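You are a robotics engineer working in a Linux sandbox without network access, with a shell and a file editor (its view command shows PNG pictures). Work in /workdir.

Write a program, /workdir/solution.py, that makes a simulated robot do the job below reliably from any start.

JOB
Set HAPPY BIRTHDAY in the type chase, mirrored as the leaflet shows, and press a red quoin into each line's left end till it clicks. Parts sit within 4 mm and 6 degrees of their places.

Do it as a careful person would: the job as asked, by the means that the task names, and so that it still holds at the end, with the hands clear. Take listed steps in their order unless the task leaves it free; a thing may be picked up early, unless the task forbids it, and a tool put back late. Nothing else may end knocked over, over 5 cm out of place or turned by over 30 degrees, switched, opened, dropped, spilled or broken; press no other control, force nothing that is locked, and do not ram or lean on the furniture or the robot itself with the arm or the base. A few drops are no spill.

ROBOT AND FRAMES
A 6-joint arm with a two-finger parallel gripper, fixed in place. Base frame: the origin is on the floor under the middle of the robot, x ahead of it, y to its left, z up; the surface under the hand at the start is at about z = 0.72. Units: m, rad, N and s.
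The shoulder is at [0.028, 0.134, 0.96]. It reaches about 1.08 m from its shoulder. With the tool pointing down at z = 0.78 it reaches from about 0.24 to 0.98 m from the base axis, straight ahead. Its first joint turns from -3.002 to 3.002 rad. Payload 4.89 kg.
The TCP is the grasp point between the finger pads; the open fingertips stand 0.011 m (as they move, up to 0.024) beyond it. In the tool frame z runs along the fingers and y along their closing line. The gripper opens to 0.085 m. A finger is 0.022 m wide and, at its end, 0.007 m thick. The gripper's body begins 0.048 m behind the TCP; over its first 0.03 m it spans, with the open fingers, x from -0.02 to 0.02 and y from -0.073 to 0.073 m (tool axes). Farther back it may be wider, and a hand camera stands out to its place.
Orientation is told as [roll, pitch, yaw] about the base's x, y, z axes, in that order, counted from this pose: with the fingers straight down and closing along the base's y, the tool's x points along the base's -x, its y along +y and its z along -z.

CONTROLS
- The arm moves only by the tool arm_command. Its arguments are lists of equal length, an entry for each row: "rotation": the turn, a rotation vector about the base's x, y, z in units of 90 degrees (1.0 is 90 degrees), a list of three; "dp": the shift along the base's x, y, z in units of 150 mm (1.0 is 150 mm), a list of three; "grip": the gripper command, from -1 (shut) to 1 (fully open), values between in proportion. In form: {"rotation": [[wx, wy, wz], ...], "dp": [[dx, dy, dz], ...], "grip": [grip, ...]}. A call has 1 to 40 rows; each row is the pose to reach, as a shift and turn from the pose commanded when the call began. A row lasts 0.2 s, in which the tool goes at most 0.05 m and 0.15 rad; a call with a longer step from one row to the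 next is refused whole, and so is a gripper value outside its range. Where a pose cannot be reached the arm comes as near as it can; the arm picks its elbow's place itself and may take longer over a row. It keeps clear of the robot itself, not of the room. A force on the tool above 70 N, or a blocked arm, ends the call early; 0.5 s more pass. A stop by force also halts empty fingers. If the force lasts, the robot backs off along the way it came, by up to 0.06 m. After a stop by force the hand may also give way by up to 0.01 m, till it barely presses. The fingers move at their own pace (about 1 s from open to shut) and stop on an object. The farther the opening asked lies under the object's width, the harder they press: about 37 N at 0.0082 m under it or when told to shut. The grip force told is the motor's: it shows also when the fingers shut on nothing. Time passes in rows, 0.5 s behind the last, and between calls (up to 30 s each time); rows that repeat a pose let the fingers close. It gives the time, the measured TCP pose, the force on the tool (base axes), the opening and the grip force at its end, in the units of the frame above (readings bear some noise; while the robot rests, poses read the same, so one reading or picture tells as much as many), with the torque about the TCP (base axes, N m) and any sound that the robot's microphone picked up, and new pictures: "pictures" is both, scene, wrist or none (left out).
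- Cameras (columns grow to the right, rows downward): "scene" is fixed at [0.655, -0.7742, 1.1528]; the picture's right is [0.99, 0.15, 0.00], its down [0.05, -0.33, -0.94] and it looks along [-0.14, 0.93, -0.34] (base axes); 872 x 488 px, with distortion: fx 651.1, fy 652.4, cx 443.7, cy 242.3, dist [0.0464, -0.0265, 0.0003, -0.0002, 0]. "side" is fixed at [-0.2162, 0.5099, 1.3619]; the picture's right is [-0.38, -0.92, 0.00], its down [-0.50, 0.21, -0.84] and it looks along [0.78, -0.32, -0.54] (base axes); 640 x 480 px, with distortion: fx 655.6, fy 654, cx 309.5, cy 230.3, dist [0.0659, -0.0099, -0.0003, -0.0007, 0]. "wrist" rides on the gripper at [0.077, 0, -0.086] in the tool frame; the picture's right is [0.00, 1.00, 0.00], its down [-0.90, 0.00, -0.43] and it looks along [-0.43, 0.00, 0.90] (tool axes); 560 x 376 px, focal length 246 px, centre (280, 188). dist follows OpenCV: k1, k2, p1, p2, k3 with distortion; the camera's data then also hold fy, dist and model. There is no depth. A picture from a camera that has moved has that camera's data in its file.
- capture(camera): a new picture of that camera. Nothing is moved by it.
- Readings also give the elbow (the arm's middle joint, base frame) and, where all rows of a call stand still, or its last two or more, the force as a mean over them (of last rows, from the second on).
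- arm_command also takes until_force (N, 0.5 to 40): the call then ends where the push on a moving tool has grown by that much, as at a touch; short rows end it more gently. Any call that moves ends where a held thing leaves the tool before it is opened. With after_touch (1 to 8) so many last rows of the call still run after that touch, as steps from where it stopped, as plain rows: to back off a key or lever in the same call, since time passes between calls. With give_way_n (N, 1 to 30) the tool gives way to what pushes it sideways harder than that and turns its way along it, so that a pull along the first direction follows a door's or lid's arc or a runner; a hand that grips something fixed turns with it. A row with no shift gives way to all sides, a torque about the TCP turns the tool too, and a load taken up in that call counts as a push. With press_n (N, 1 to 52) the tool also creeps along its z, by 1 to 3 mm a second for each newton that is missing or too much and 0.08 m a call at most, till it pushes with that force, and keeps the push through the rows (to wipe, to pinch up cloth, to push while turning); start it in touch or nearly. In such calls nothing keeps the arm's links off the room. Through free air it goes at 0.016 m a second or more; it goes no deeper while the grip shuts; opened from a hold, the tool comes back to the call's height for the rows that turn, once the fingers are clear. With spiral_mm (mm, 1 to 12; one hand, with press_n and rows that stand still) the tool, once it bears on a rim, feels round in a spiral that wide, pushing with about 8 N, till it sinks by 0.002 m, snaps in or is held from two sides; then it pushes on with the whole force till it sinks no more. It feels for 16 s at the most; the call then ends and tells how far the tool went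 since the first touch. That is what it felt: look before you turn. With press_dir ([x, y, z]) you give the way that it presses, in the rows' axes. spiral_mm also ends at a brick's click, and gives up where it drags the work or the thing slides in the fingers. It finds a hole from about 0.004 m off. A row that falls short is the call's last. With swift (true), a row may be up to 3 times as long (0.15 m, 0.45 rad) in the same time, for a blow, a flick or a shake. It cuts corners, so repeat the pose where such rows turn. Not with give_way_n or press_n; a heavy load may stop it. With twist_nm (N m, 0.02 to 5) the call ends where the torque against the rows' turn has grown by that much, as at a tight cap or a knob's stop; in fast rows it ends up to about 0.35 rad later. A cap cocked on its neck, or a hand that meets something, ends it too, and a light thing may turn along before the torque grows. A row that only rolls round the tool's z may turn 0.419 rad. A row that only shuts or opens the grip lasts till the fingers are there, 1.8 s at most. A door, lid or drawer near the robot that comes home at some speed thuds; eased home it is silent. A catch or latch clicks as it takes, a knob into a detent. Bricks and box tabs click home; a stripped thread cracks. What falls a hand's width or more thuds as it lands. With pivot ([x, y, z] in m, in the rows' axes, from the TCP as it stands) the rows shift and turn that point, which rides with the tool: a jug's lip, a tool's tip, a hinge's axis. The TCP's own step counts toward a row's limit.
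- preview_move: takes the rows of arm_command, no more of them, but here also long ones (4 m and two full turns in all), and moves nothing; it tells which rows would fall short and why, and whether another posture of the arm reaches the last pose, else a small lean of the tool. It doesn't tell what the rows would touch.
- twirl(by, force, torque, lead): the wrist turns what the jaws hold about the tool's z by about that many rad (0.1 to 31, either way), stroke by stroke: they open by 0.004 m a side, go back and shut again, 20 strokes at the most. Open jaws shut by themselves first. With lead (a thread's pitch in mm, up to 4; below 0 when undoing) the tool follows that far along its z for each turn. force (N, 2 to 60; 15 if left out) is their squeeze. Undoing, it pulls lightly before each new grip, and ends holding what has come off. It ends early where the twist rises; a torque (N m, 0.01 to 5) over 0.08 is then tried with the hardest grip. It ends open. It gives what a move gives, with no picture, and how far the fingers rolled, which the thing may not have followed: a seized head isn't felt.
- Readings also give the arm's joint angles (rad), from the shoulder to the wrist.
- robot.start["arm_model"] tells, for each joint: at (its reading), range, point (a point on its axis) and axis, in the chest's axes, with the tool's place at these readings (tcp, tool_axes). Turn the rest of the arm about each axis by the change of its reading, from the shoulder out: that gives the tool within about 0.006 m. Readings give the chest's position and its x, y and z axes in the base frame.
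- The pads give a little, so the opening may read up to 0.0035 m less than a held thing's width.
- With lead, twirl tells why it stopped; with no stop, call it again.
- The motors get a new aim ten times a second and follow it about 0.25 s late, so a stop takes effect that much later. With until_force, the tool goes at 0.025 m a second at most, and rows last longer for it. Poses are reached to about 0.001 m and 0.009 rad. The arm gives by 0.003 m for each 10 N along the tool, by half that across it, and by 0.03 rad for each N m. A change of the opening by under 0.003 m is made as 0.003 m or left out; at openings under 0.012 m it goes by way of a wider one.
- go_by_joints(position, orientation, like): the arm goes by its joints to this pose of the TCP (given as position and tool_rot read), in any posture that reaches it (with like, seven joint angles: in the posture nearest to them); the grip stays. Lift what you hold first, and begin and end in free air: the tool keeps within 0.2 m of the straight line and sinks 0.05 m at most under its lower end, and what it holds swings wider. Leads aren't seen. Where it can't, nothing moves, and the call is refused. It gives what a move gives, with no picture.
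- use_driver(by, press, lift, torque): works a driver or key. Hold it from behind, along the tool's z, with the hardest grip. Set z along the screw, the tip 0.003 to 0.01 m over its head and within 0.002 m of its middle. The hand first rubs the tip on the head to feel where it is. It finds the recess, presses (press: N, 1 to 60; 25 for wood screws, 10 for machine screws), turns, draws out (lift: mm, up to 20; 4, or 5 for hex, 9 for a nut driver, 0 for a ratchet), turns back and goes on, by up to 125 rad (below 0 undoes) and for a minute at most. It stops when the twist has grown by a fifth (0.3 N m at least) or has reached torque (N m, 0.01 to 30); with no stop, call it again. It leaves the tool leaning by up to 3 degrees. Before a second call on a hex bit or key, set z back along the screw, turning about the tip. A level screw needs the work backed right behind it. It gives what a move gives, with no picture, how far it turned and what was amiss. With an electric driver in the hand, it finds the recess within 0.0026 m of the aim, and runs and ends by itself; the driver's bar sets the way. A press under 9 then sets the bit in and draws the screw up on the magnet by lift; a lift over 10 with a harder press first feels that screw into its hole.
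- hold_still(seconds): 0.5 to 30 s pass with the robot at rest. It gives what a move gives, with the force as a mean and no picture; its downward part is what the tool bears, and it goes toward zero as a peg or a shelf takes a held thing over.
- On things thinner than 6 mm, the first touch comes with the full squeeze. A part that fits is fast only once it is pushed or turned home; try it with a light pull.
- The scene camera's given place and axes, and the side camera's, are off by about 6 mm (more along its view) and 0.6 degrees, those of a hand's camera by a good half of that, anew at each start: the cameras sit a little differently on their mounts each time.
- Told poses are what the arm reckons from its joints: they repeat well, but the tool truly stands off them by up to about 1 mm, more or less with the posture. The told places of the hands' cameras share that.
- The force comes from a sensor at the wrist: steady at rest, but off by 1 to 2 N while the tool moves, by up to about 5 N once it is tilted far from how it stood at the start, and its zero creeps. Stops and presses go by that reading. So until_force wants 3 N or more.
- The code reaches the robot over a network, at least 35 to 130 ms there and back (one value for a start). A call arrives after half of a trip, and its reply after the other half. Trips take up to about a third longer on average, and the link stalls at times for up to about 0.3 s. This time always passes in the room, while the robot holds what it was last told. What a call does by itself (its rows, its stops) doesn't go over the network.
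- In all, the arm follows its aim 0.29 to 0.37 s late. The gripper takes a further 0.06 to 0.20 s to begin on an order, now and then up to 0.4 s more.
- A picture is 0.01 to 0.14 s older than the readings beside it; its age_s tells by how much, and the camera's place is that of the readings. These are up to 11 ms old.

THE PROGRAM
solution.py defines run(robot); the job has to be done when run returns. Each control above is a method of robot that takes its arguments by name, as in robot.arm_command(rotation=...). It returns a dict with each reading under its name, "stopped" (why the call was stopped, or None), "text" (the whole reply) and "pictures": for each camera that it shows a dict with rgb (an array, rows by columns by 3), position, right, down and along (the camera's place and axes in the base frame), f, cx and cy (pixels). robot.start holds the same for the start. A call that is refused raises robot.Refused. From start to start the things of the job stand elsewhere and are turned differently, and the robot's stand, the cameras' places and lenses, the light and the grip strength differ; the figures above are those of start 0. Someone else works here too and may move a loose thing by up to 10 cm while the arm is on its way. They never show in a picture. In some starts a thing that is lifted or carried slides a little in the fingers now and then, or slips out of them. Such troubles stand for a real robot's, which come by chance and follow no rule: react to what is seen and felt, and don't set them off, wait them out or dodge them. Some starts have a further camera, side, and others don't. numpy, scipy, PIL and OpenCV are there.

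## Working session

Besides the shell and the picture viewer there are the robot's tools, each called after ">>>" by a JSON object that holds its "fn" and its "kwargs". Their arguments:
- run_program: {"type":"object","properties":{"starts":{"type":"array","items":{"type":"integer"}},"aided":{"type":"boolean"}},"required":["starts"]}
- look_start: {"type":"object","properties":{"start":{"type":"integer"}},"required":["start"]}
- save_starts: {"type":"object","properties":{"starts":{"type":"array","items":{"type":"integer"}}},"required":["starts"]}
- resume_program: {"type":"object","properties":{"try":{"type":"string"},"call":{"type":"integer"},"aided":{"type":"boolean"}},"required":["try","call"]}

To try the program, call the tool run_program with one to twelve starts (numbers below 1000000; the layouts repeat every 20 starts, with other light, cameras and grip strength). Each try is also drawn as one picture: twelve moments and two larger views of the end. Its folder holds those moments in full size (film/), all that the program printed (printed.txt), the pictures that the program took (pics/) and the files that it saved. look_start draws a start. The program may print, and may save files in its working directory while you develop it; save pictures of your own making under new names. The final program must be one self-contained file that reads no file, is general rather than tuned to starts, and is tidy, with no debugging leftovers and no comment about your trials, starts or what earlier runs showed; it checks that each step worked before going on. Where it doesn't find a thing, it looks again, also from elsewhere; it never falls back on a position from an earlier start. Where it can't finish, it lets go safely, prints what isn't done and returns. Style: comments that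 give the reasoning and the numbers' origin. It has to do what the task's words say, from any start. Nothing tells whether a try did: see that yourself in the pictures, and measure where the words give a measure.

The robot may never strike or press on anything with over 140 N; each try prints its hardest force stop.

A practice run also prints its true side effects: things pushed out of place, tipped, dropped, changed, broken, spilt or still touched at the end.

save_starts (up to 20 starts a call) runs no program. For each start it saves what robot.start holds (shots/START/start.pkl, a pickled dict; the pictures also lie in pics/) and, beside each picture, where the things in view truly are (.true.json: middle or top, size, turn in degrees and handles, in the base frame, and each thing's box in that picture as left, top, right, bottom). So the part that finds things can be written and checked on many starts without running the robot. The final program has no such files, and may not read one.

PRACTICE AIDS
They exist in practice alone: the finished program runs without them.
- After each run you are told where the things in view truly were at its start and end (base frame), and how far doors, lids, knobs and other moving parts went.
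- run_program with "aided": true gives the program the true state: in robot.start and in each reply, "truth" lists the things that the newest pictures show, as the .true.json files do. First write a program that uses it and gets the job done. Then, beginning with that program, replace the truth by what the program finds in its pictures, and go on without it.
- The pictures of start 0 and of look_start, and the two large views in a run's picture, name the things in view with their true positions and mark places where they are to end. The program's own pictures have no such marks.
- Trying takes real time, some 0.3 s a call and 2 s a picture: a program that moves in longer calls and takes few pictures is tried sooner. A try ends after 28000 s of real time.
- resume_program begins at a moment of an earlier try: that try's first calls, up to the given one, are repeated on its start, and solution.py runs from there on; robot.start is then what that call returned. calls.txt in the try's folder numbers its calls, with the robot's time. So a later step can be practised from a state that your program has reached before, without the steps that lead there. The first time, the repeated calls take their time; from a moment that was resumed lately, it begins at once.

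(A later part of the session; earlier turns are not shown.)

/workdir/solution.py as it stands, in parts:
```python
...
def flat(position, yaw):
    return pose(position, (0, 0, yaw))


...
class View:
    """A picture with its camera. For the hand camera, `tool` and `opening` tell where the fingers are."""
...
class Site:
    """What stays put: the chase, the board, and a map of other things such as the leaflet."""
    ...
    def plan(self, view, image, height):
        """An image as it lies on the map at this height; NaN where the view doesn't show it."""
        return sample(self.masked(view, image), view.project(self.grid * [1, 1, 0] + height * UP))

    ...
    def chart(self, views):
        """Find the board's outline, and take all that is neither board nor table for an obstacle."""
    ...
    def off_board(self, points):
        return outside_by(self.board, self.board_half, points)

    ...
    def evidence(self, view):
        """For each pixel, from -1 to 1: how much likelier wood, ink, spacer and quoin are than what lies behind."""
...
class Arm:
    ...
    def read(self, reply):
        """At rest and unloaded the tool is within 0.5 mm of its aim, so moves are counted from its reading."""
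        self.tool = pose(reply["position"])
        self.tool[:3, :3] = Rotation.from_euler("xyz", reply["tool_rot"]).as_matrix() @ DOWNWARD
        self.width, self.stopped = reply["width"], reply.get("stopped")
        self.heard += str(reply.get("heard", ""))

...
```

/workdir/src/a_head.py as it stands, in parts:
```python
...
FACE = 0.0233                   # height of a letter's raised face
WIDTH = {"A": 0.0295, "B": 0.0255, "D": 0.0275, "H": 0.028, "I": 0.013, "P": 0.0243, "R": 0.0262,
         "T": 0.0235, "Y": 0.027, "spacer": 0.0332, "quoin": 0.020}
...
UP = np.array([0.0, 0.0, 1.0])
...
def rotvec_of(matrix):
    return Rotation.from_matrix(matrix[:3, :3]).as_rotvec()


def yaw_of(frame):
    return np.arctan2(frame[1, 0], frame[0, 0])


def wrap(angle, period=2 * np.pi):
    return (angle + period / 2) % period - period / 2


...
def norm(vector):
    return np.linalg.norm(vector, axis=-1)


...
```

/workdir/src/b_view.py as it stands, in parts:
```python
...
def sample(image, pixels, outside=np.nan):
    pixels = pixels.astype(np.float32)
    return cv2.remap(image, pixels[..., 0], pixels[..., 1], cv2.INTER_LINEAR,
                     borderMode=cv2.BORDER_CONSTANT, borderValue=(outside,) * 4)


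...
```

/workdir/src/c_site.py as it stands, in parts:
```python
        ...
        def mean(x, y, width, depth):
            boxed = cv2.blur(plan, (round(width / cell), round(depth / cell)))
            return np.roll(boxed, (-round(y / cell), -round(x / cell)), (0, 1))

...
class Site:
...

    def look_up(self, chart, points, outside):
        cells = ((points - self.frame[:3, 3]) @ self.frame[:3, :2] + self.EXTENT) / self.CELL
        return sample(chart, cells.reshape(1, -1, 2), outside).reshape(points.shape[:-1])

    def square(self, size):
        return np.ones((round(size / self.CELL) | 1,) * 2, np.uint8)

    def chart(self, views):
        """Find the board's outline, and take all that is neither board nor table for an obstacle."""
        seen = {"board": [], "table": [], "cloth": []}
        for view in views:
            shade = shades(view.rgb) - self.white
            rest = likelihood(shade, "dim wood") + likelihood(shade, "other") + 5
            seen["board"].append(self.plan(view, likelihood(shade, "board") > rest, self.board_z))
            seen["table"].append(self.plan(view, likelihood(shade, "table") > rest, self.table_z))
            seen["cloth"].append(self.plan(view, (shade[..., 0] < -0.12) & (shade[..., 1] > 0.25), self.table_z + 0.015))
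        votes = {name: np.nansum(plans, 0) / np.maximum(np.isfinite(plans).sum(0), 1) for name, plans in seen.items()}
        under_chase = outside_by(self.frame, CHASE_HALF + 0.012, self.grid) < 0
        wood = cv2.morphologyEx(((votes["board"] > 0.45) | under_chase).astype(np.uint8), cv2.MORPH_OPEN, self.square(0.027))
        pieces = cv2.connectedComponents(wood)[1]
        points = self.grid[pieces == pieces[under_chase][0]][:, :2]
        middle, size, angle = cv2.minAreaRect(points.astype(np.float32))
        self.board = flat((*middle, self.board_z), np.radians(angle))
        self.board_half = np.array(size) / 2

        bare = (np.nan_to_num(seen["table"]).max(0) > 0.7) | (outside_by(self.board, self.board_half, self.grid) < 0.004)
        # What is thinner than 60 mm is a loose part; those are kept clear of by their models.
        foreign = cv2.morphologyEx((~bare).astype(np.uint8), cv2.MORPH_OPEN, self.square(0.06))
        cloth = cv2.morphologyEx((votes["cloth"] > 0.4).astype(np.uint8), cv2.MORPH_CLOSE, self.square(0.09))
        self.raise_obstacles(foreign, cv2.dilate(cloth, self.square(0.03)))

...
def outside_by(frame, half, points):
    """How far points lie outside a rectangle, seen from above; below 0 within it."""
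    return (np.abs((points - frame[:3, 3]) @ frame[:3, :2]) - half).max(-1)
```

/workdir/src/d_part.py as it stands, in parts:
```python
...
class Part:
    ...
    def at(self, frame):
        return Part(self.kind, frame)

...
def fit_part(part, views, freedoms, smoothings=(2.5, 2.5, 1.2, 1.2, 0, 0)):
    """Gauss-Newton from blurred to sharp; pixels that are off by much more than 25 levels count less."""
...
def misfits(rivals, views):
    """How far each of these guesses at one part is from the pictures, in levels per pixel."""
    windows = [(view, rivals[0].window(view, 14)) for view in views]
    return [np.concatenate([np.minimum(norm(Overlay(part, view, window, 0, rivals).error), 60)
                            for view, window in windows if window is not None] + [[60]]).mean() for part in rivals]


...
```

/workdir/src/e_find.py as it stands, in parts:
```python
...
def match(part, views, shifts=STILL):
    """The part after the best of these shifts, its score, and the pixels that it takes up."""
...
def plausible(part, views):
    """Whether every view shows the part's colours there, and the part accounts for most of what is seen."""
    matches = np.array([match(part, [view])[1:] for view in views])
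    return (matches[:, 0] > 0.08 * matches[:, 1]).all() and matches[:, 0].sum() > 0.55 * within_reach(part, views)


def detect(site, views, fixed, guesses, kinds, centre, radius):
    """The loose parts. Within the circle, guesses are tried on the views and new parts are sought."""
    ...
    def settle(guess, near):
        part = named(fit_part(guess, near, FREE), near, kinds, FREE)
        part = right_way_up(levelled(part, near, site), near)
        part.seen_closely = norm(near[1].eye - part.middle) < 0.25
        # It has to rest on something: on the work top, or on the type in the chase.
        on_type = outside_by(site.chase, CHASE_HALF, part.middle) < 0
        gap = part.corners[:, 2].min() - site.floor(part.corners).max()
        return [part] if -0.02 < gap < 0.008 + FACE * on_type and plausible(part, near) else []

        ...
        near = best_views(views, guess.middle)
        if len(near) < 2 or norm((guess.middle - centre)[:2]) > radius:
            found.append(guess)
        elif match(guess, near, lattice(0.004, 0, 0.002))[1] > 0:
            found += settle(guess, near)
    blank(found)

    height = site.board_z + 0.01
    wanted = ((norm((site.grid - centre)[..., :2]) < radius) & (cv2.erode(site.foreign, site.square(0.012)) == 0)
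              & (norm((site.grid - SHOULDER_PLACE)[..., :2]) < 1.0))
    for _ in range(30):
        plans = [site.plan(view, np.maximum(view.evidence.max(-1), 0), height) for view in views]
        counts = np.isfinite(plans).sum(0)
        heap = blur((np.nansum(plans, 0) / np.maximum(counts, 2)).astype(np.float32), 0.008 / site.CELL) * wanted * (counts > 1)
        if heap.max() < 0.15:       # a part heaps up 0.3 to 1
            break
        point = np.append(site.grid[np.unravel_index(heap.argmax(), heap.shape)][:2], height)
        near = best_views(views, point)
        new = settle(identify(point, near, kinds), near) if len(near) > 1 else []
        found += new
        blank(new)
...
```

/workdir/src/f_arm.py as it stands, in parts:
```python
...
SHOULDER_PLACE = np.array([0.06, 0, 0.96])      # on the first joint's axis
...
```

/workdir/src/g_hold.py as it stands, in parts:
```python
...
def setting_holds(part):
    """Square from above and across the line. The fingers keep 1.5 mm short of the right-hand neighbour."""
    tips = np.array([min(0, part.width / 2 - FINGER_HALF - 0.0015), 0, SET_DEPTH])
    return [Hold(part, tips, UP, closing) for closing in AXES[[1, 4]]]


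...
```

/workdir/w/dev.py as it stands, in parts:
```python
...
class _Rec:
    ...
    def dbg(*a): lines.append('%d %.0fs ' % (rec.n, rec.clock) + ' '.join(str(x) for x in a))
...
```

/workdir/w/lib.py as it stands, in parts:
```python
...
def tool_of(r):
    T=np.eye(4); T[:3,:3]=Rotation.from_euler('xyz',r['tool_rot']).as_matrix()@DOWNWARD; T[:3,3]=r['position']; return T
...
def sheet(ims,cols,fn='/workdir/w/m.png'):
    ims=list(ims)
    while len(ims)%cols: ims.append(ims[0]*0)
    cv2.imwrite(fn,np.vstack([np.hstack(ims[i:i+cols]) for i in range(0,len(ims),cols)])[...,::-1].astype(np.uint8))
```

```bash
cd /workdir; head -60 runs/009_start202/dbg.txt | cut -c1-420; tail -1 runs/009_start202/dbg.txt; tail -1 runs/009_start203/dbg.txt
```

```text
20 27s find_chase ([331.1, 610.1, 743.4], np.float64(0.002), [2.2, 0.1, 0.7, -2.1, -1.5, 2.5])
56 55s survey (16, ['A[-292, 702, 729] yaw-34 tilt91', 'D[870, 452, 732] yaw-99 tilt146', 'H[904, 492, 725] yaw57 tilt140', 'spacer[167, 733, 738] yaw104 tilt0', 'spacer[80, 630, 738] yaw180 tilt0', 'Y[62, 410, 729] yaw-35 tilt0', 'R[638, 413, 729] yaw158 tilt0', 'B[525, 453, 729] yaw177 tilt0', 'A[846, 417, 721] yaw-18 tilt36', 'A[-277, 453, 738] yaw-166 tilt14', 'quoin[456, 714, 738] yaw32 tilt0', 'quoin[90, 700, 7
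62 90s inspect (18, 17)
62 90s look_again ('spacer[167, 733, 738] yaw104 tilt0', 'spacer[167, 733, 738] yaw104 tilt0*')
69 102s pick (True, 'spacer[167, 733, 738] yaw104 tilt0', [0.0, 0.0, 35.1], 36.0)
74 108s PRINT spacer: the part has slid in the fingers
81 118s put_down spacer[520, 625, 738] yaw-0 tilt0
87 122s inspect (20, 17)
87 122s look_again ('spacer[520, 625, 738] yaw-0 tilt0', 'spacer[519, 626, 738] yaw-0 tilt0*')
94 133s pick (True, 'spacer[519, 626, 738] yaw-0 tilt0', [0.0, 0.0, 35.1], 36.4)
99 137s PRINT spacer: the part has slid in the fingers
106 147s put_down spacer[373, 730, 738] yaw-0 tilt0
112 151s inspect (20, 17)
112 151s look_again ('spacer[373, 730, 738] yaw-0 tilt0', 'spacer[374, 730, 738] yaw0 tilt0*')
119 160s pick (True, 'spacer[374, 730, 738] yaw0 tilt0', [0.0, 0.0, 35.1], 36.0)
124 164s PRINT spacer: the part has slid in the fingers
131 174s put_down spacer[373, 730, 738] yaw0 tilt0
137 178s inspect (20, 17)
137 178s look_again ('spacer[373, 730, 738] yaw0 tilt0', 'spacer[373, 730, 738] yaw0 tilt0*')
144 187s pick (True, 'spacer[373, 730, 738] yaw0 tilt0', [0.0, 0.0, 35.1], 36.0)
149 191s PRINT spacer: the part has slid in the fingers
156 201s put_down spacer[373, 730, 738] yaw0 tilt0
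162 204s inspect (20, 17)
162 204s look_again ('spacer[373, 730, 738] yaw0 tilt0', 'spacer[374, 729, 738] yaw0 tilt0*')
169 213s pick (True, 'spacer[374, 729, 738] yaw0 tilt0', [0.0, 0.0, 35.1], 36.0)
174 218s track_chase ([332.1, 610.3], np.float64(0.08), 0.9, np.float64(3.5))
177 223s seat ([91.9, 30.8], [91.0, 30.6, -10.3])
178 226s slide [94.1, 30.7, -9.3]
181 228s track_chase ([331.6, 610.4], np.float64(0.13), '', np.float64(0.0))
181 228s leave ('spacer', [-0.5, -0.1], np.float64(0.4))
187 233s inspect (20, 16)
187 233s look_again ('H[582, 631, 738] yaw-0 tilt0*', 'H[583, 630, 738] yaw0 tilt0*')
194 243s pick (True, 'H[583, 630, 738] yaw0 tilt0', [0.0, 0.0, 35.1], 36.0)
199 248s track_chase ([331.2, 610.2], np.float64(0.1), 0.3, np.float64(3.2))
202 253s seat ([60.8, 30.8], [60.5, 31.2, -8.9])
203 256s slide [64.3, 30.9, -9.2]
206 259s track_chase ([331.3, 610.3], np.float64(0.09), '', np.float64(0.0))
206 259s leave ('H', [0.3, -0.0], np.float64(-0.0))
212 263s inspect (19, 15)
212 263s look_again ('A[582, 715, 738] yaw1 tilt0', 'A[582, 715, 738] yaw0 tilt0*')
219 273s pick (True, 'A[582, 715, 738] yaw0 tilt0', [0.0, 0.0, 35.1], 36.0)
224 278s track_chase ([331.3, 610.3], np.float64(0.09), 0.2, np.float64(0.9))
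227 283s seat ([32.4, 30.8], [31.7, 31.0, -9.3])
228 286s slide [35.8, 31.1, -9.7]
231 289s track_chase ([331.4, 610.0], np.float64(0.08), '', np.float64(0.0))
231 289s leave ('A', [0.2, 0.2], np.float64(0.4))
237 294s inspect (18, 14)
237 294s look_again ('P[649, 631, 738] yaw0 tilt0*', 'P[649, 630, 738] yaw1 tilt0*')
244 303s pick (True, 'P[649, 630, 738] yaw1 tilt0', [-0.4, 0.0, 35.1], 36.0)
249 308s track_chase ([331.4, 610.3], np.float64(0.08), 0.1, np.float64(0.6))
252 314s seat ([5.7, 30.8], [5.3, 30.4, -9.5])
253 316s slide [8.6, 30.2, -9.0]
256 319s track_chase ([331.4, 610.3], np.float64(0.08), '', np.float64(0.0))
256 319s leave ('P', [-0.3, -0.5], np.float64(0.9))
262 325s inspect (20, 13)
262 325s look_again ('A[846, 417, 721] yaw-18 tilt36', 'H[849, 420, 724] yaw56 tilt166*')
262 325s PRINT H: moving it to get a grip for setting
268 346s inspect (18, 13)
268 346s PRINT Y: not where it was; looking round
280 370s inspect (21, 13)
977 2058s real 3527 cpu 1273
302 338s real 531 cpu 48
```

```bash
cd /workdir
cat > w/rp.py <<'E'
import sys; sys.path.insert(0,'/workdir/w')
from lib import *
np.set_printoptions(precision=3,suppress=True,linewidth=160)
def rundir(x): return sorted(glob.glob('/workdir/runs/*start%s'%x))[-1] if '_' not in str(x) else '/workdir/runs/'+x
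def load(x):
    d=rundir(x); return d,pickle.load(open(d+'/log.pkl','rb'))
def with_pics(d,n,r):
    r=dict(r); r['pictures']={k:dict(p,rgb=cv2.imread('%s/pics/%03d_%s.png'%(d,n,k))[...,::-1].copy()) for k,p in r['pictures'].items()}; return r
class End(Exception): pass
class Fake:
    class Refused(Exception): pass
    def __init__(s,x,stop=None):
        s.d,s.log=load(x); s.n=0; s.start=with_pics(s.d,0,s.log[0][2]); s.stop=stop
    def __getattr__(s,name):
        def f(**k):
            s.n+=1
            if s.n>=len(s.log) or (s.stop and s.n>s.stop): raise End('end')
            if s.log[s.n][0]!=name: raise End('diverged at %d: %s vs %s'%(s.n,name,s.log[s.n][0]))
            return with_pics(s.d,s.n,s.log[s.n][2])
        return f
def view_at(x,n,mount,log=None):
    d,log=(rundir(x),log) if log else load(x)
    k=max(i for i in range(n) if 'position' in log[i][2]); r=log[k][2]
    return View(with_pics(d,n,log[n][2])['pictures']['wrist'],mount,tool_of(r),r['width'])
def captures(log,a,b): return [n for n in range(a,min(b+1,len(log))) if log[n][0]=='capture']
def base(x):
    """site (charted) and mount of a run, from its first pictures"""
    import os
    d,log=load(x); txt=open(d+'/dbg.txt').read().splitlines()
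    n0=int([l for l in txt if ' find_chase ' in l][0].split()[0]); n1=int([l for l in txt if ' survey ' in l][0].split()[0])
    L=[l for l in txt if ' find_chase ' in l][0].split('find_chase ')[1]; c,yaw,m=eval(L); m=np.array(m)/1000
    V=[view_at(x,n,m,log) for n in captures(log,1,n0)]; S=[view_at(x,n,m,log) for n in captures(log,n0+1,n1)]
    site=Site(flat(np.array(c)/1000,yaw),V); site.chart(S); return site,m,S,log,txt
def show_site(site,S,parts=()):
    mos=np.nan_to_num(np.nanmedian([site.plan(v,v.rgb,0.725) for v in S],0))
    P=np.array([site.plan(v,site.evidence(v).max(-1),0.739) for v in S]); occ=np.nansum(P,0)/np.maximum(np.isfinite(P).sum(0),2)
    o=np.dstack([np.clip(occ,0,1)*255,np.clip(occ,0,1)*255,(site.heights-site.table_z)/0.12*255]).clip(0,255)
    e=np.abs(site.off_board(site.grid))<0.002; o[e]=(255,0,0)
    return [cv2.resize(x[::-1],None,fx=1.4,fy=1.4) for x in (mos,o)]
E
cat > w/q1.py <<'E'
from rp import *
import warnings; warnings.simplefilter('ignore')
ims=[]
for x in (202,203):
    site,m,S,log,txt=base(x); ims+=show_site(site,S); print(len(S),site.board_half*2)
    ims.append(cv2.resize(view_at(x,74,m,log).rgb[120:290,175:385],ims[-1].shape[1::-1],interpolation=cv2.INTER_CUBIC).clip(0,255))
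sheet(ims,3)
E
cd w && python q1.py
```

```text
[ WARN:0@0.261] global loadsave.cpp:275 findDecoder imread_('/workdir/runs/009_start202/pics/005_wrist.png'): can't open/read file: check file path/integrity
Traceback (most recent call last):
  File "/workdir/w/q1.py", line 5, in <module>
    site,m,S,log,txt=base(x); ims+=show_site(site,S); print(len(S),site.board_half*2)
                     ~~~~^^^
  File "/workdir/w/rp.py", line 32, in base
    V=[view_at(x,n,m,log) for n in captures(log,1,n0)]; S=[view_at(x,n,m,log) for n in captures(log,n0+1,n1)]
       ~~~~~~~^^^^^^^^^^^
  File "/workdir/w/rp.py", line 24, in view_at
    return View(with_pics(d,n,log[n][2])['pictures']['wrist'],mount,tool_of(r),r['width'])
                ~~~~~~~~~^^^^^^^^^^^^^^^
  File "/workdir/w/rp.py", line 8, in with_pics
    r=dict(r); r['pictures']={k:dict(p,rgb=cv2.imread('%s/pics/%03d_%s.png'%(d,n,k))[...,::-1].copy()) for k,p in r['pictures'].items()}; return r
                                           ~~~~~~~~~~~~~~~~~~~~~~~~~~~~~~~~~~~~~~~~~^^^^^^^^^^
TypeError: 'NoneType' object is not subscriptable
```

View /workdir/w/m.png

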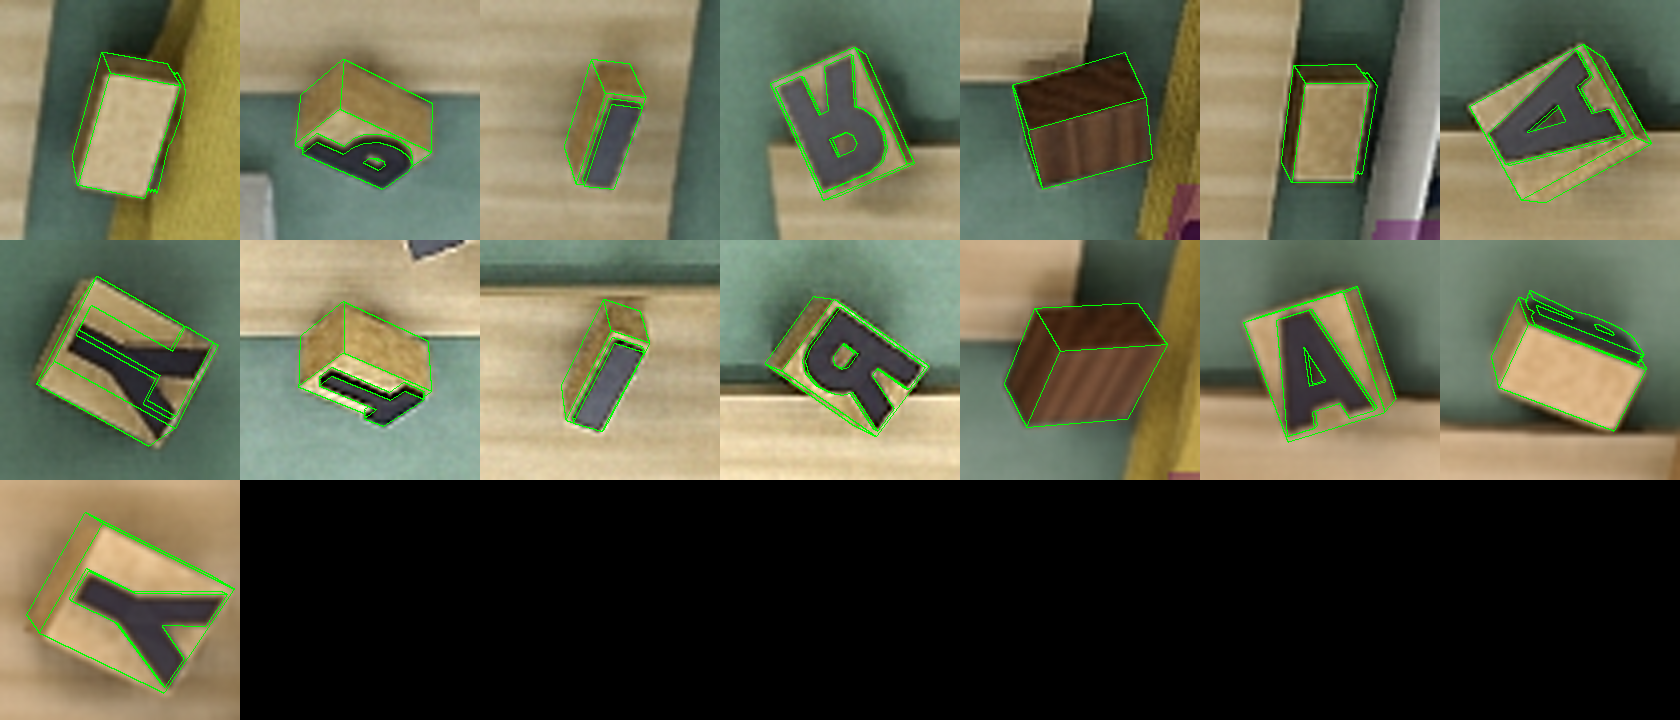

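```bash
cd /workdir && ls runs/009_start202/pics/*.png | xargs -n1 basename | tr '\n' ' ' | cut -c1-600; echo; ls runs/009_start202/pics/*.png | wc -l; grep -c capture runs/009_start202/calls.txt;  ls runs/009_start203/pics/*.png | wc -l; grep -c capture runs/009_start203/calls.txt
```

```text
000_scene.png 000_side.png 000_wrist.png 003_wrist.png 006_wrist.png 012_wrist.png 014_wrist.png 017_wrist.png 019_wrist.png 022_wrist.png 024_wrist.png 028_wrist.png 031_wrist.png 034_wrist.png 038_wrist.png 041_wrist.png 044_wrist.png 048_wrist.png 051_wrist.png 054_wrist.png 058_wrist.png 061_wrist.png 064_wrist.png 068_wrist.png 071_wrist.png 086_wrist.png 097_wrist.png 1000_wrist.png 1003_wrist.png 1006_wrist.png 1009_wrist.png 1012_wrist.png 1015_wrist.png 101_wrist.png 1020_wrist.png 1024_wrist.png 1027_wrist.png 1034_wrist.png 1037_wrist.png 115_wrist.png 126_wrist.png 129_wrist.png 14

239
236
53
50
```

```bash
cd /workdir/w && python - <<'E'
s=open('rp.py').read()
a=s.index('def with_pics'); b=s.index('class End')
s=s[:a]+'''@functools.lru_cache(None)
def numbers(d):
    ns=sorted(int(f.split('/')[-1].split('_')[0]) for f in glob.glob(d+'/pics/*_wrist.png')); log=pickle.load(open(d+'/log.pkl','rb'))
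    return dict(zip([0]+[n for n in range(len(log)) if log[n][0]=='capture'],ns))
def with_pics(d,n,r):
    r=dict(r); r['pictures']={k:dict(p,rgb=cv2.imread('%s/pics/%03d_%s.png'%(d,numbers(d)[n],k))[...,::-1].copy()) for k,p in r['pictures'].items()}; return r
'''+s[b:]
open('rp.py','w').write(s)
E
python q1.py
```

```text
12 [0.717 0.279]
12 [0.279 0.72 ]
```

View /workdir/w/m.png

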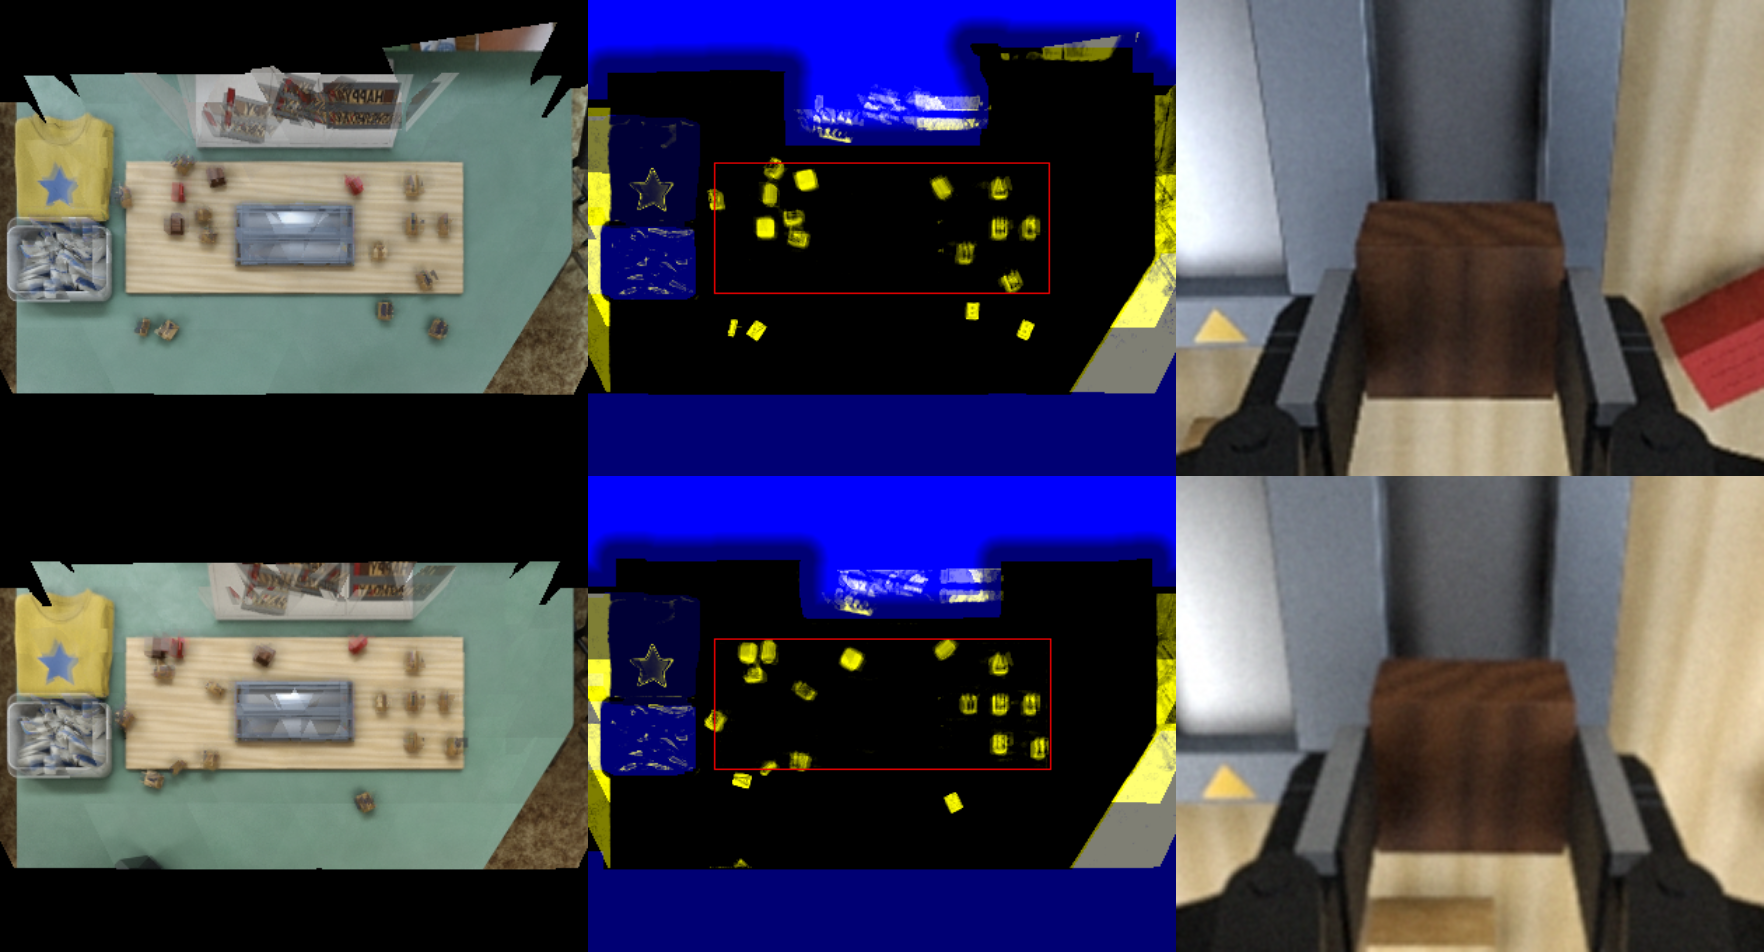

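```bash
cd /workdir && python - <<'E'
s=open('src/c_site.py').read()
s=s.replace('''        # What is thinner than 60 mm''','''        bare &= outside_by(self.frame, self.EXTENT, self.grid) < -0.06
        # What is thinner than 60 mm''')
s=s.replace('''    def look_up(self, chart, points, outside):''','''    def in_the_open(self, view, height):
        """For each cell at this height, whether the view has the table or the board behind it."""
        cells = self.grid * [1, 1, 0] + height * UP
        behind = view.eye + (cells - view.eye) * (view.eye[2] - self.table_z) / (view.eye[2] - height)
        return (self.foreign == 0) & (self.look_up(self.foreign, behind, 1) == 0)

    def look_up(self, chart, points, outside):''')
s=s.replace('''        return sample(chart, cells.reshape(1, -1, 2), outside).reshape(points.shape[:-1])''','''        return sample(chart, cells.reshape(-1, *cells.shape[-2:]), outside).reshape(points.shape[:-1])''')
open('src/c_site.py','w').write(s)
s=open('src/e_find.py').read()
s=s.replace('''    wanted = ((norm((site.grid - centre)[..., :2]) < radius) & (cv2.erode(site.foreign, site.square(0.012)) == 0)
              & (norm((site.grid - SHOULDER_PLACE)[..., :2]) < 1.0))
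    for _ in range(30):
        plans = [site.plan(view, np.maximum(view.evidence.max(-1), 0), height) for view in views]
''','''    wanted = norm((site.grid - centre)[..., :2]) < radius
    # The leaflet shows parts too, and the floor may have the colour of wood.
    opens = [site.in_the_open(view, height) for view in views]
    for _ in range(40):
        plans = [site.plan(view, np.maximum(view.evidence.max(-1), 0), height) * open_ for view, open_ in zip(views, opens)]
''')
s=s.replace('''        return [part] if -0.02 < gap < 0.008 + FACE * on_type and plausible(part, near) else []''','''        rests = -0.02 < gap < 0.008 + FACE * on_type and site.look_up(site.foreign, part.corners, 1).mean() < 0.6
        return [part] if rests and plausible(part, near) else []''')
open('src/e_find.py','w').write(s)
E
cat > w/q2.py <<'E'
from rp import *
import re,warnings; warnings.simplefilter('ignore')
def desc(p): return '%s%s y%.0f t%.0f'%(p.kind,np.round(p.middle*1000).astype(int).tolist(),np.degrees(yaw_of(p.frame)),np.degrees(p.tilt))
for x in sys.argv[1:]:
    site,m,S,log,txt=base(x); t=time.time()
    P=detect(site,S,[],[],list(WIDTH),site.chase[:3,3],0.7); print(len(P),''.join(sorted(p.kind[0] for p in P)),[desc(p) for p in P if p.tilt>0.01],time.time()-t)
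    for l in txt:
        g=re.match(r"(\d+) \d+s pick \(True, '(\w+)\[.*', (\[.*\]),",l)
        if not g: continue
        n=captures(log,int(g[1]),9999)[0]; v=view_at(x,n,m,log); p=Part(g[2],np.eye(4)); best=None
        for h in setting_holds(p):
            q=p.at(v.tool@np.linalg.inv(h.tool))
            if abs(wrap(yaw_of(q.frame)-yaw_of(site.chase)))<1: best=q
        ax=v.tool[:3,:3]; F=np.array([np.r_[ax[:,0],0,0,0],np.r_[0,0,0,ax[:,1]]])
        a=fit_part(best,[v],F[:1]); b=fit_part(best,[v],F)
        print(n,g[2],'x only %.1f'%((a.middle-best.middle)@ax[:,0]*1000),'x %.1f pitch %.1f'%((b.middle-best.middle)@ax[:,0]*1000,np.degrees(rotvec_of(b.frame@np.linalg.inv(best.frame))@ax[:,1])),np.round(misfits([best,a,b],[v]),1))
E
cd w; python q2.py 202 203
```

```text
17 AABDHHIPPRTYYqqss [] 23.77602767944336
74 spacer x only 0.7 x -0.2 pitch 7.6 [12.9 12.4 11.5]
99 spacer x only -0.2 x -0.9 pitch 6.4 [12.8 12.3 11.3]
124 spacer x only -0.1 x -0.7 pitch 5.7 [11.1 11.1 10.4]
149 spacer x only -0.2 x -0.7 pitch 4.5 [12.9 12.2 11.5]
174 spacer x only -0.5 x -0.9 pitch 3.6 [12.8 11.5 11.2]
199 H x only -0.8 x -0.3 pitch 3.3 [15.4 14.5 12. ]
224 A x only -0.3 x -0.2 pitch 0.8 [16.4 16.4 16.3]
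249 P x only -0.2 x -0.1 pitch 0.6 [15. 15. 15.]
18 AABBDHHIPPRTYYqqss ['B[143, 109, 745] y93 t49'] 29.260867595672607
74 spacer x only 0.4 x -0.7 pitch 9.5 [13.4 13.  11.1]
99 spacer x only -0.2 x -1.2 pitch 8.2 [11.7 11.   9.6]
124 spacer x only -0.3 x -1.0 pitch 7.7 [12.8 12.2 11.2]
149 spacer x only -0.6 x -1.3 pitch 7.1 [13.9 11.7 10.7]
174 spacer x only 0.6 x -0.4 pitch 9.4 [13.5 12.3 10.8]
199 spacer x only -0.4 x -1.5 pitch 9.4 [12.6 11.2  9.8]
224 spacer x only -0.2 x -0.9 pitch 7.8 [11.6 11.4 10.4]
249 spacer x only -0.7 x -1.5 pitch 6.9 [14.6 11.9 10.9]
274 spacer x only -0.6 x -1.4 pitch 8.0 [14.5 12.3 10.8]
299 spacer x only -0.5 x -1.3 pitch 7.4 [12.7 11.  10.4]
```

```bash
cd /workdir && wc -l src/*.py w/dev.py && cat src/a_head.py src/b_view.py
```

```text
  125 src/a_head.py
   90 src/b_view.py
  253 src/c_site.py
  175 src/d_part.py
  187 src/e_find.py
  119 src/f_arm.py
   72 src/g_hold.py
  494 src/h_job.py
   46 w/dev.py
 1561 total
"""Set HAPPY BIRTHDAY, mirrored, in the type chase and lock both lines with the red quoins.

The chase is found in the start pictures and then serves as the target that calibrates the hand
camera. The parts are found by laying a drawn model of each over the hand camera's pictures. A part
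that is tilted, lies on its side, is hemmed in or is at the edge of the reach is first put down
upright on a free spot. Every part is looked at before it is taken, in the hand, and once it is set.
Units are m, rad and N; a pose is a 4 x 4 matrix in the base frame.
"""
import functools
import itertools

import cv2
import numpy as np
from scipy.optimize import least_squares
from scipy.spatial.transform import Rotation

# ------------------------------------------------------------------------------------------------
# The kit. Sizes were measured in rectified close-ups, heights by touch.
# Chase frame: origin in the middle of the frame's top, x toward the brass marks (the lines' right
# ends), y toward the upper line. A part's frame: origin in the middle of its underside, y toward
# the letter's head, z out of its face. A set part has the axes of the chase.
# ------------------------------------------------------------------------------------------------
TABLE_GUESS = 0.72              # from the task; only used until the chase has been touched
BOARD_THICK = 0.009
CHASE_HEIGHT = 0.015
CHASE_HALF = np.array([0.1266, 0.0646])
CHANNEL_DEPTH = 0.010
CHANNEL_END = 0.1115            # the channels run from -x to +x of this
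BODY = 0.036                    # every part's size across the line
SHOULDER = 0.020                # height of a block's wooden body
FACE = 0.0233                   # height of a letter's raised face
WIDTH = {"A": 0.0295, "B": 0.0255, "D": 0.0275, "H": 0.028, "I": 0.013, "P": 0.0243, "R": 0.0262,
         "T": 0.0235, "Y": 0.027, "spacer": 0.0332, "quoin": 0.020}
PLAIN_HEIGHT = {"spacer": 0.0187, "quoin": 0.020}
# The leaflet's steps 2 and 3: each line's y and its parts from the right end leftward.
LINES = ((0.0308, ("spacer", "H", "A", "P", "P", "Y", "spacer")), (-0.0308, tuple("BIRTHDAY")))
# Outlines of the mirrored faces, then of their holes, as x y pairs in mm.
GLYPHS = {
    "A": ("-13.2 -16 -5.4 -16 -4.3 -11.3 4.3 -11.3 5.4 -16 13.2 -16 4.7 16 -4.7 16",
          "-2.7 -4.3 0 7.5 2.7 -4.3"),
    "B": ("11.3 -16 11.3 16 -3.5 16 -7.3 15 -9.7 12.5 -10.7 8.5 -10.2 4.5 -8.8 2 -6.9 0.6 -9.3 -1 "
          "-10.8 -3.5 -11.3 -7.5 -10.5 -11.8 -8 -14.8 -4 -16",
          "3.6 3.4 -1.5 3.4 -3 4.7 -3 7.7 -1.5 9 3.6 9", "3.6 -8.7 -2 -8.7 -3.6 -7.3 -3.6 -4.4 -2 -3 3.6 -3"),
    "D": ("12.2 -16 12.2 16 1 16 -4 15 -8 12.3 -10.8 7.8 -12.2 2.5 -12.2 -2.5 -10.8 -8 -8 -12.4 -4 -15 1 -16",
          "4.1 -8.4 0.5 -8.2 -2.2 -6.5 -3.8 -2.5 -3.8 2.5 -2.2 6.5 0.5 8.2 4.1 8.4"),
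    "H": ("-12.6 -16 -4.4 -16 -4.4 -3.9 4.4 -3.9 4.4 -16 12.6 -16 12.6 16 4.4 16 4.4 3.9 -4.4 3.9 -4.4 16 -12.6 16",),
    "I": ("-5 -16 5 -16 5 16 -5 16",),
    "P": ("10.6 -16 10.6 16 -2.5 16 -6.5 14.7 -9.4 11.3 -10.6 7 -10.6 3.5 -9.4 -1 -6.5 -4.3 -2.5 -5.6 2.8 -5.6 2.8 -16",
          "2.8 1.7 -1 1.7 -2.6 3.3 -2.6 6.8 -1 8.4 2.8 8.4"),
    "R": ("11.6 -16 11.6 16 -3 16 -7 14.8 -9.8 11.5 -10.8 7 -10.2 2.5 -8.7 -0.5 -6.5 -2.5 -11.6 -16 -3.5 -16 "
          "0.7 -4.2 3.8 -4.2 3.8 -16", "3.8 3 -1.3 3 -3 4.5 -3 7.4 -1.3 8.9 3.8 8.9"),
    "T": ("-3.3 -16 3.3 -16 3.3 7.7 10.2 7.7 10.2 16 -10.2 16 -10.2 7.7 -3.3 7.7",),
    "Y": ("-3.6 -16 3.6 -16 3.6 -3.3 11.9 16 4.3 16 0 6.2 -4.3 16 -11.9 16 -3.6 -3.3",),
}
OUTLINES = {kind: [np.array(ring.split(), float).reshape(-1, 2) / 1000 for ring in rings]
            for kind, rings in GLYPHS.items()}

# ------------------------------------------------------------------------------------------------
# Geometry
# ------------------------------------------------------------------------------------------------
UP = np.array([0.0, 0.0, 1.0])
DOWNWARD = np.diag([-1.0, 1.0, -1.0])       # the tool's axes at roll = pitch = yaw = 0
AXES = np.vstack([np.eye(3), -np.eye(3)])
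CORNERS = np.array(list(itertools.product((0, 1), repeat=3)), float)


def pose(position=(0, 0, 0), rotvec=(0, 0, 0)):
    result = np.eye(4)
    result[:3, :3] = Rotation.from_rotvec(rotvec).as_matrix()
    result[:3, 3] = position
    return result


def flat(position, yaw):
    return pose(position, (0, 0, yaw))


def carry(frame, points):
    """Points given in a frame, told in the frame that this one is given in."""
    return np.asarray(points) @ frame[:3, :3].T + frame[:3, 3]


def shifted(frame, shift):
    return pose(shift) @ frame


def turned(frame, rotvec, pivot):
    return pose(pivot, rotvec) @ pose(-np.asarray(pivot)) @ frame


def rotvec_of(matrix):
    return Rotation.from_matrix(matrix[:3, :3]).as_rotvec()


def yaw_of(frame):
    return np.arctan2(frame[1, 0], frame[0, 0])


def wrap(angle, period=2 * np.pi):
    return (angle + period / 2) % period - period / 2


def unit(vector):
    return vector / np.linalg.norm(vector, axis=-1, keepdims=True)


def norm(vector):
    return np.linalg.norm(vector, axis=-1)


def lean_of(direction, start=-UP):
    """The shortest turn that takes `start` to this direction."""
    axis = np.cross(start, direction)
    return axis * np.arctan2(norm(axis), start @ direction) / max(norm(axis), 1e-9)


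def box_points(low, high, spacing):
    steps = [np.linspace(a, b, int(np.ceil((b - a) / spacing)) + 1) for a, b in zip(low, high)]
    return np.stack(np.meshgrid(*steps), -1).reshape(-1, 3)


def box_corners(low, high):
    return np.asarray(low) + CORNERS * np.subtract(high, low)


# ------------------------------------------------------------------------------------------------
# The gripper's shape, in the tool frame
# ------------------------------------------------------------------------------------------------
FULL_OPENING = 0.085
FINGER_HALF = 0.011
CAMERA_PLACE = np.array([0.077, 0, -0.086])


def fingertip(opening):
    """How far the tips stand beyond the TCP: they swing on 57 mm links, from 24 mm shut to 11 open."""
    return np.sqrt(0.05715 ** 2 - (opening / 2 - 0.006) ** 2) - 0.0328


def finger_boxes(opening):
    """Tip, shank and linkage of both fingers, as (low, high) corners."""
    inner, tip = opening / 2, fingertip(opening)
    boxes = []
    for side in (-1, 1):
        for half, outer, start, end in ((FINGER_HALF, inner + 0.0075, tip - 0.018, tip),
                                        (FINGER_HALF, inner + 0.014, tip - 0.038, tip - 0.018),
                                        (0.015, inner + 0.030, -0.048, tip - 0.034)):
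            y = sorted((side * inner, side * outer))
            boxes.append(((-half, y[0], start), (half, y[1], end)))
    return boxes


# ------------------------------------------------------------------------------------------------
# Pictures
# ------------------------------------------------------------------------------------------------
class View:
    """A picture with its camera. For the hand camera, `tool` and `opening` tell where the fingers are."""

    def __init__(self, picture, mount=np.zeros(6), tool=None, opening=FULL_OPENING):
        self.rgb = picture["rgb"].astype(np.float32)
        self.size = np.array(self.rgb.shape[1::-1])
        self.focal = np.array([picture["f"], picture.get("fy", picture["f"])])
        self.centre = np.array([picture["cx"], picture["cy"]]) - 0.5
        self.distortion = picture.get("dist")
        axes = np.array([picture["right"], picture["down"], picture["along"]]).T
        # Counted from the tool's reading, the hand camera's place is in the frame that moves are made in.
        self.told = pose(picture["position"] if tool is None else carry(tool, CAMERA_PLACE), rotvec_of(axes))
        self.tool, self.opening = tool, opening
        self.remount(mount)

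    def remount(self, mount):
        """Apply the calibration: a shift and a turn of the camera in its own axes."""
        self.frame = self.told @ pose(mount[:3], mount[3:])
        self.eye = self.frame[:3, 3]
        self._clear = None

    def project(self, points):
        local = (points - self.eye) @ self.frame[:3, :3]
        plane = local[..., :2] / np.maximum(local[..., 2:], 1e-3)
        if self.distortion is not None:
            r2 = np.minimum((plane ** 2).sum(-1, keepdims=True), 1.0)
            plane = plane * (1 + self.distortion[0] * r2 + self.distortion[1] * r2 ** 2)
        return np.clip(plane * self.focal + self.centre, -5000, 5000)

    def lift(self, pixel, height):
        """The point at this height that a pixel of the hand camera shows."""
        ray = self.frame[:3, :3] @ np.append((pixel - self.centre) / self.focal, 1)
        return self.eye + ray * (height - self.eye[2]) / min(ray[2], -1e-3)

    @property
    def clear(self):
        """1 where the gripper doesn't hide the scene."""
        if self._clear is None:
            mask = np.ones(self.rgb.shape[:2], np.uint8)
            if self.tool is not None:
                for low, high in finger_boxes(self.opening) + [((-0.022, -0.075, -0.06), (0.022, 0.075, -0.04))]:
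                    hull = cv2.convexHull(self.project(carry(self.tool, box_corners(low, high))).astype(np.int32))
                    cv2.fillConvexPoly(mask, hull, 0)
            self._clear = cv2.erode(mask, np.ones((5, 5), np.uint8)).astype(np.float32)
        return self._clear

    def shows(self, points):
        """The share of these points that is in the picture and not behind the gripper."""
        return float(sample(self.clear, self.project(points)[None], 0).mean())


def sample(image, pixels, outside=np.nan):
    pixels = pixels.astype(np.float32)
    return cv2.remap(image, pixels[..., 0], pixels[..., 1], cv2.INTER_LINEAR,
                     borderMode=cv2.BORDER_CONSTANT, borderValue=(outside,) * 4)


def blur(image, sigma):
    return cv2.GaussianBlur(image, (0, 0), sigma) if sigma > 0 else image
```

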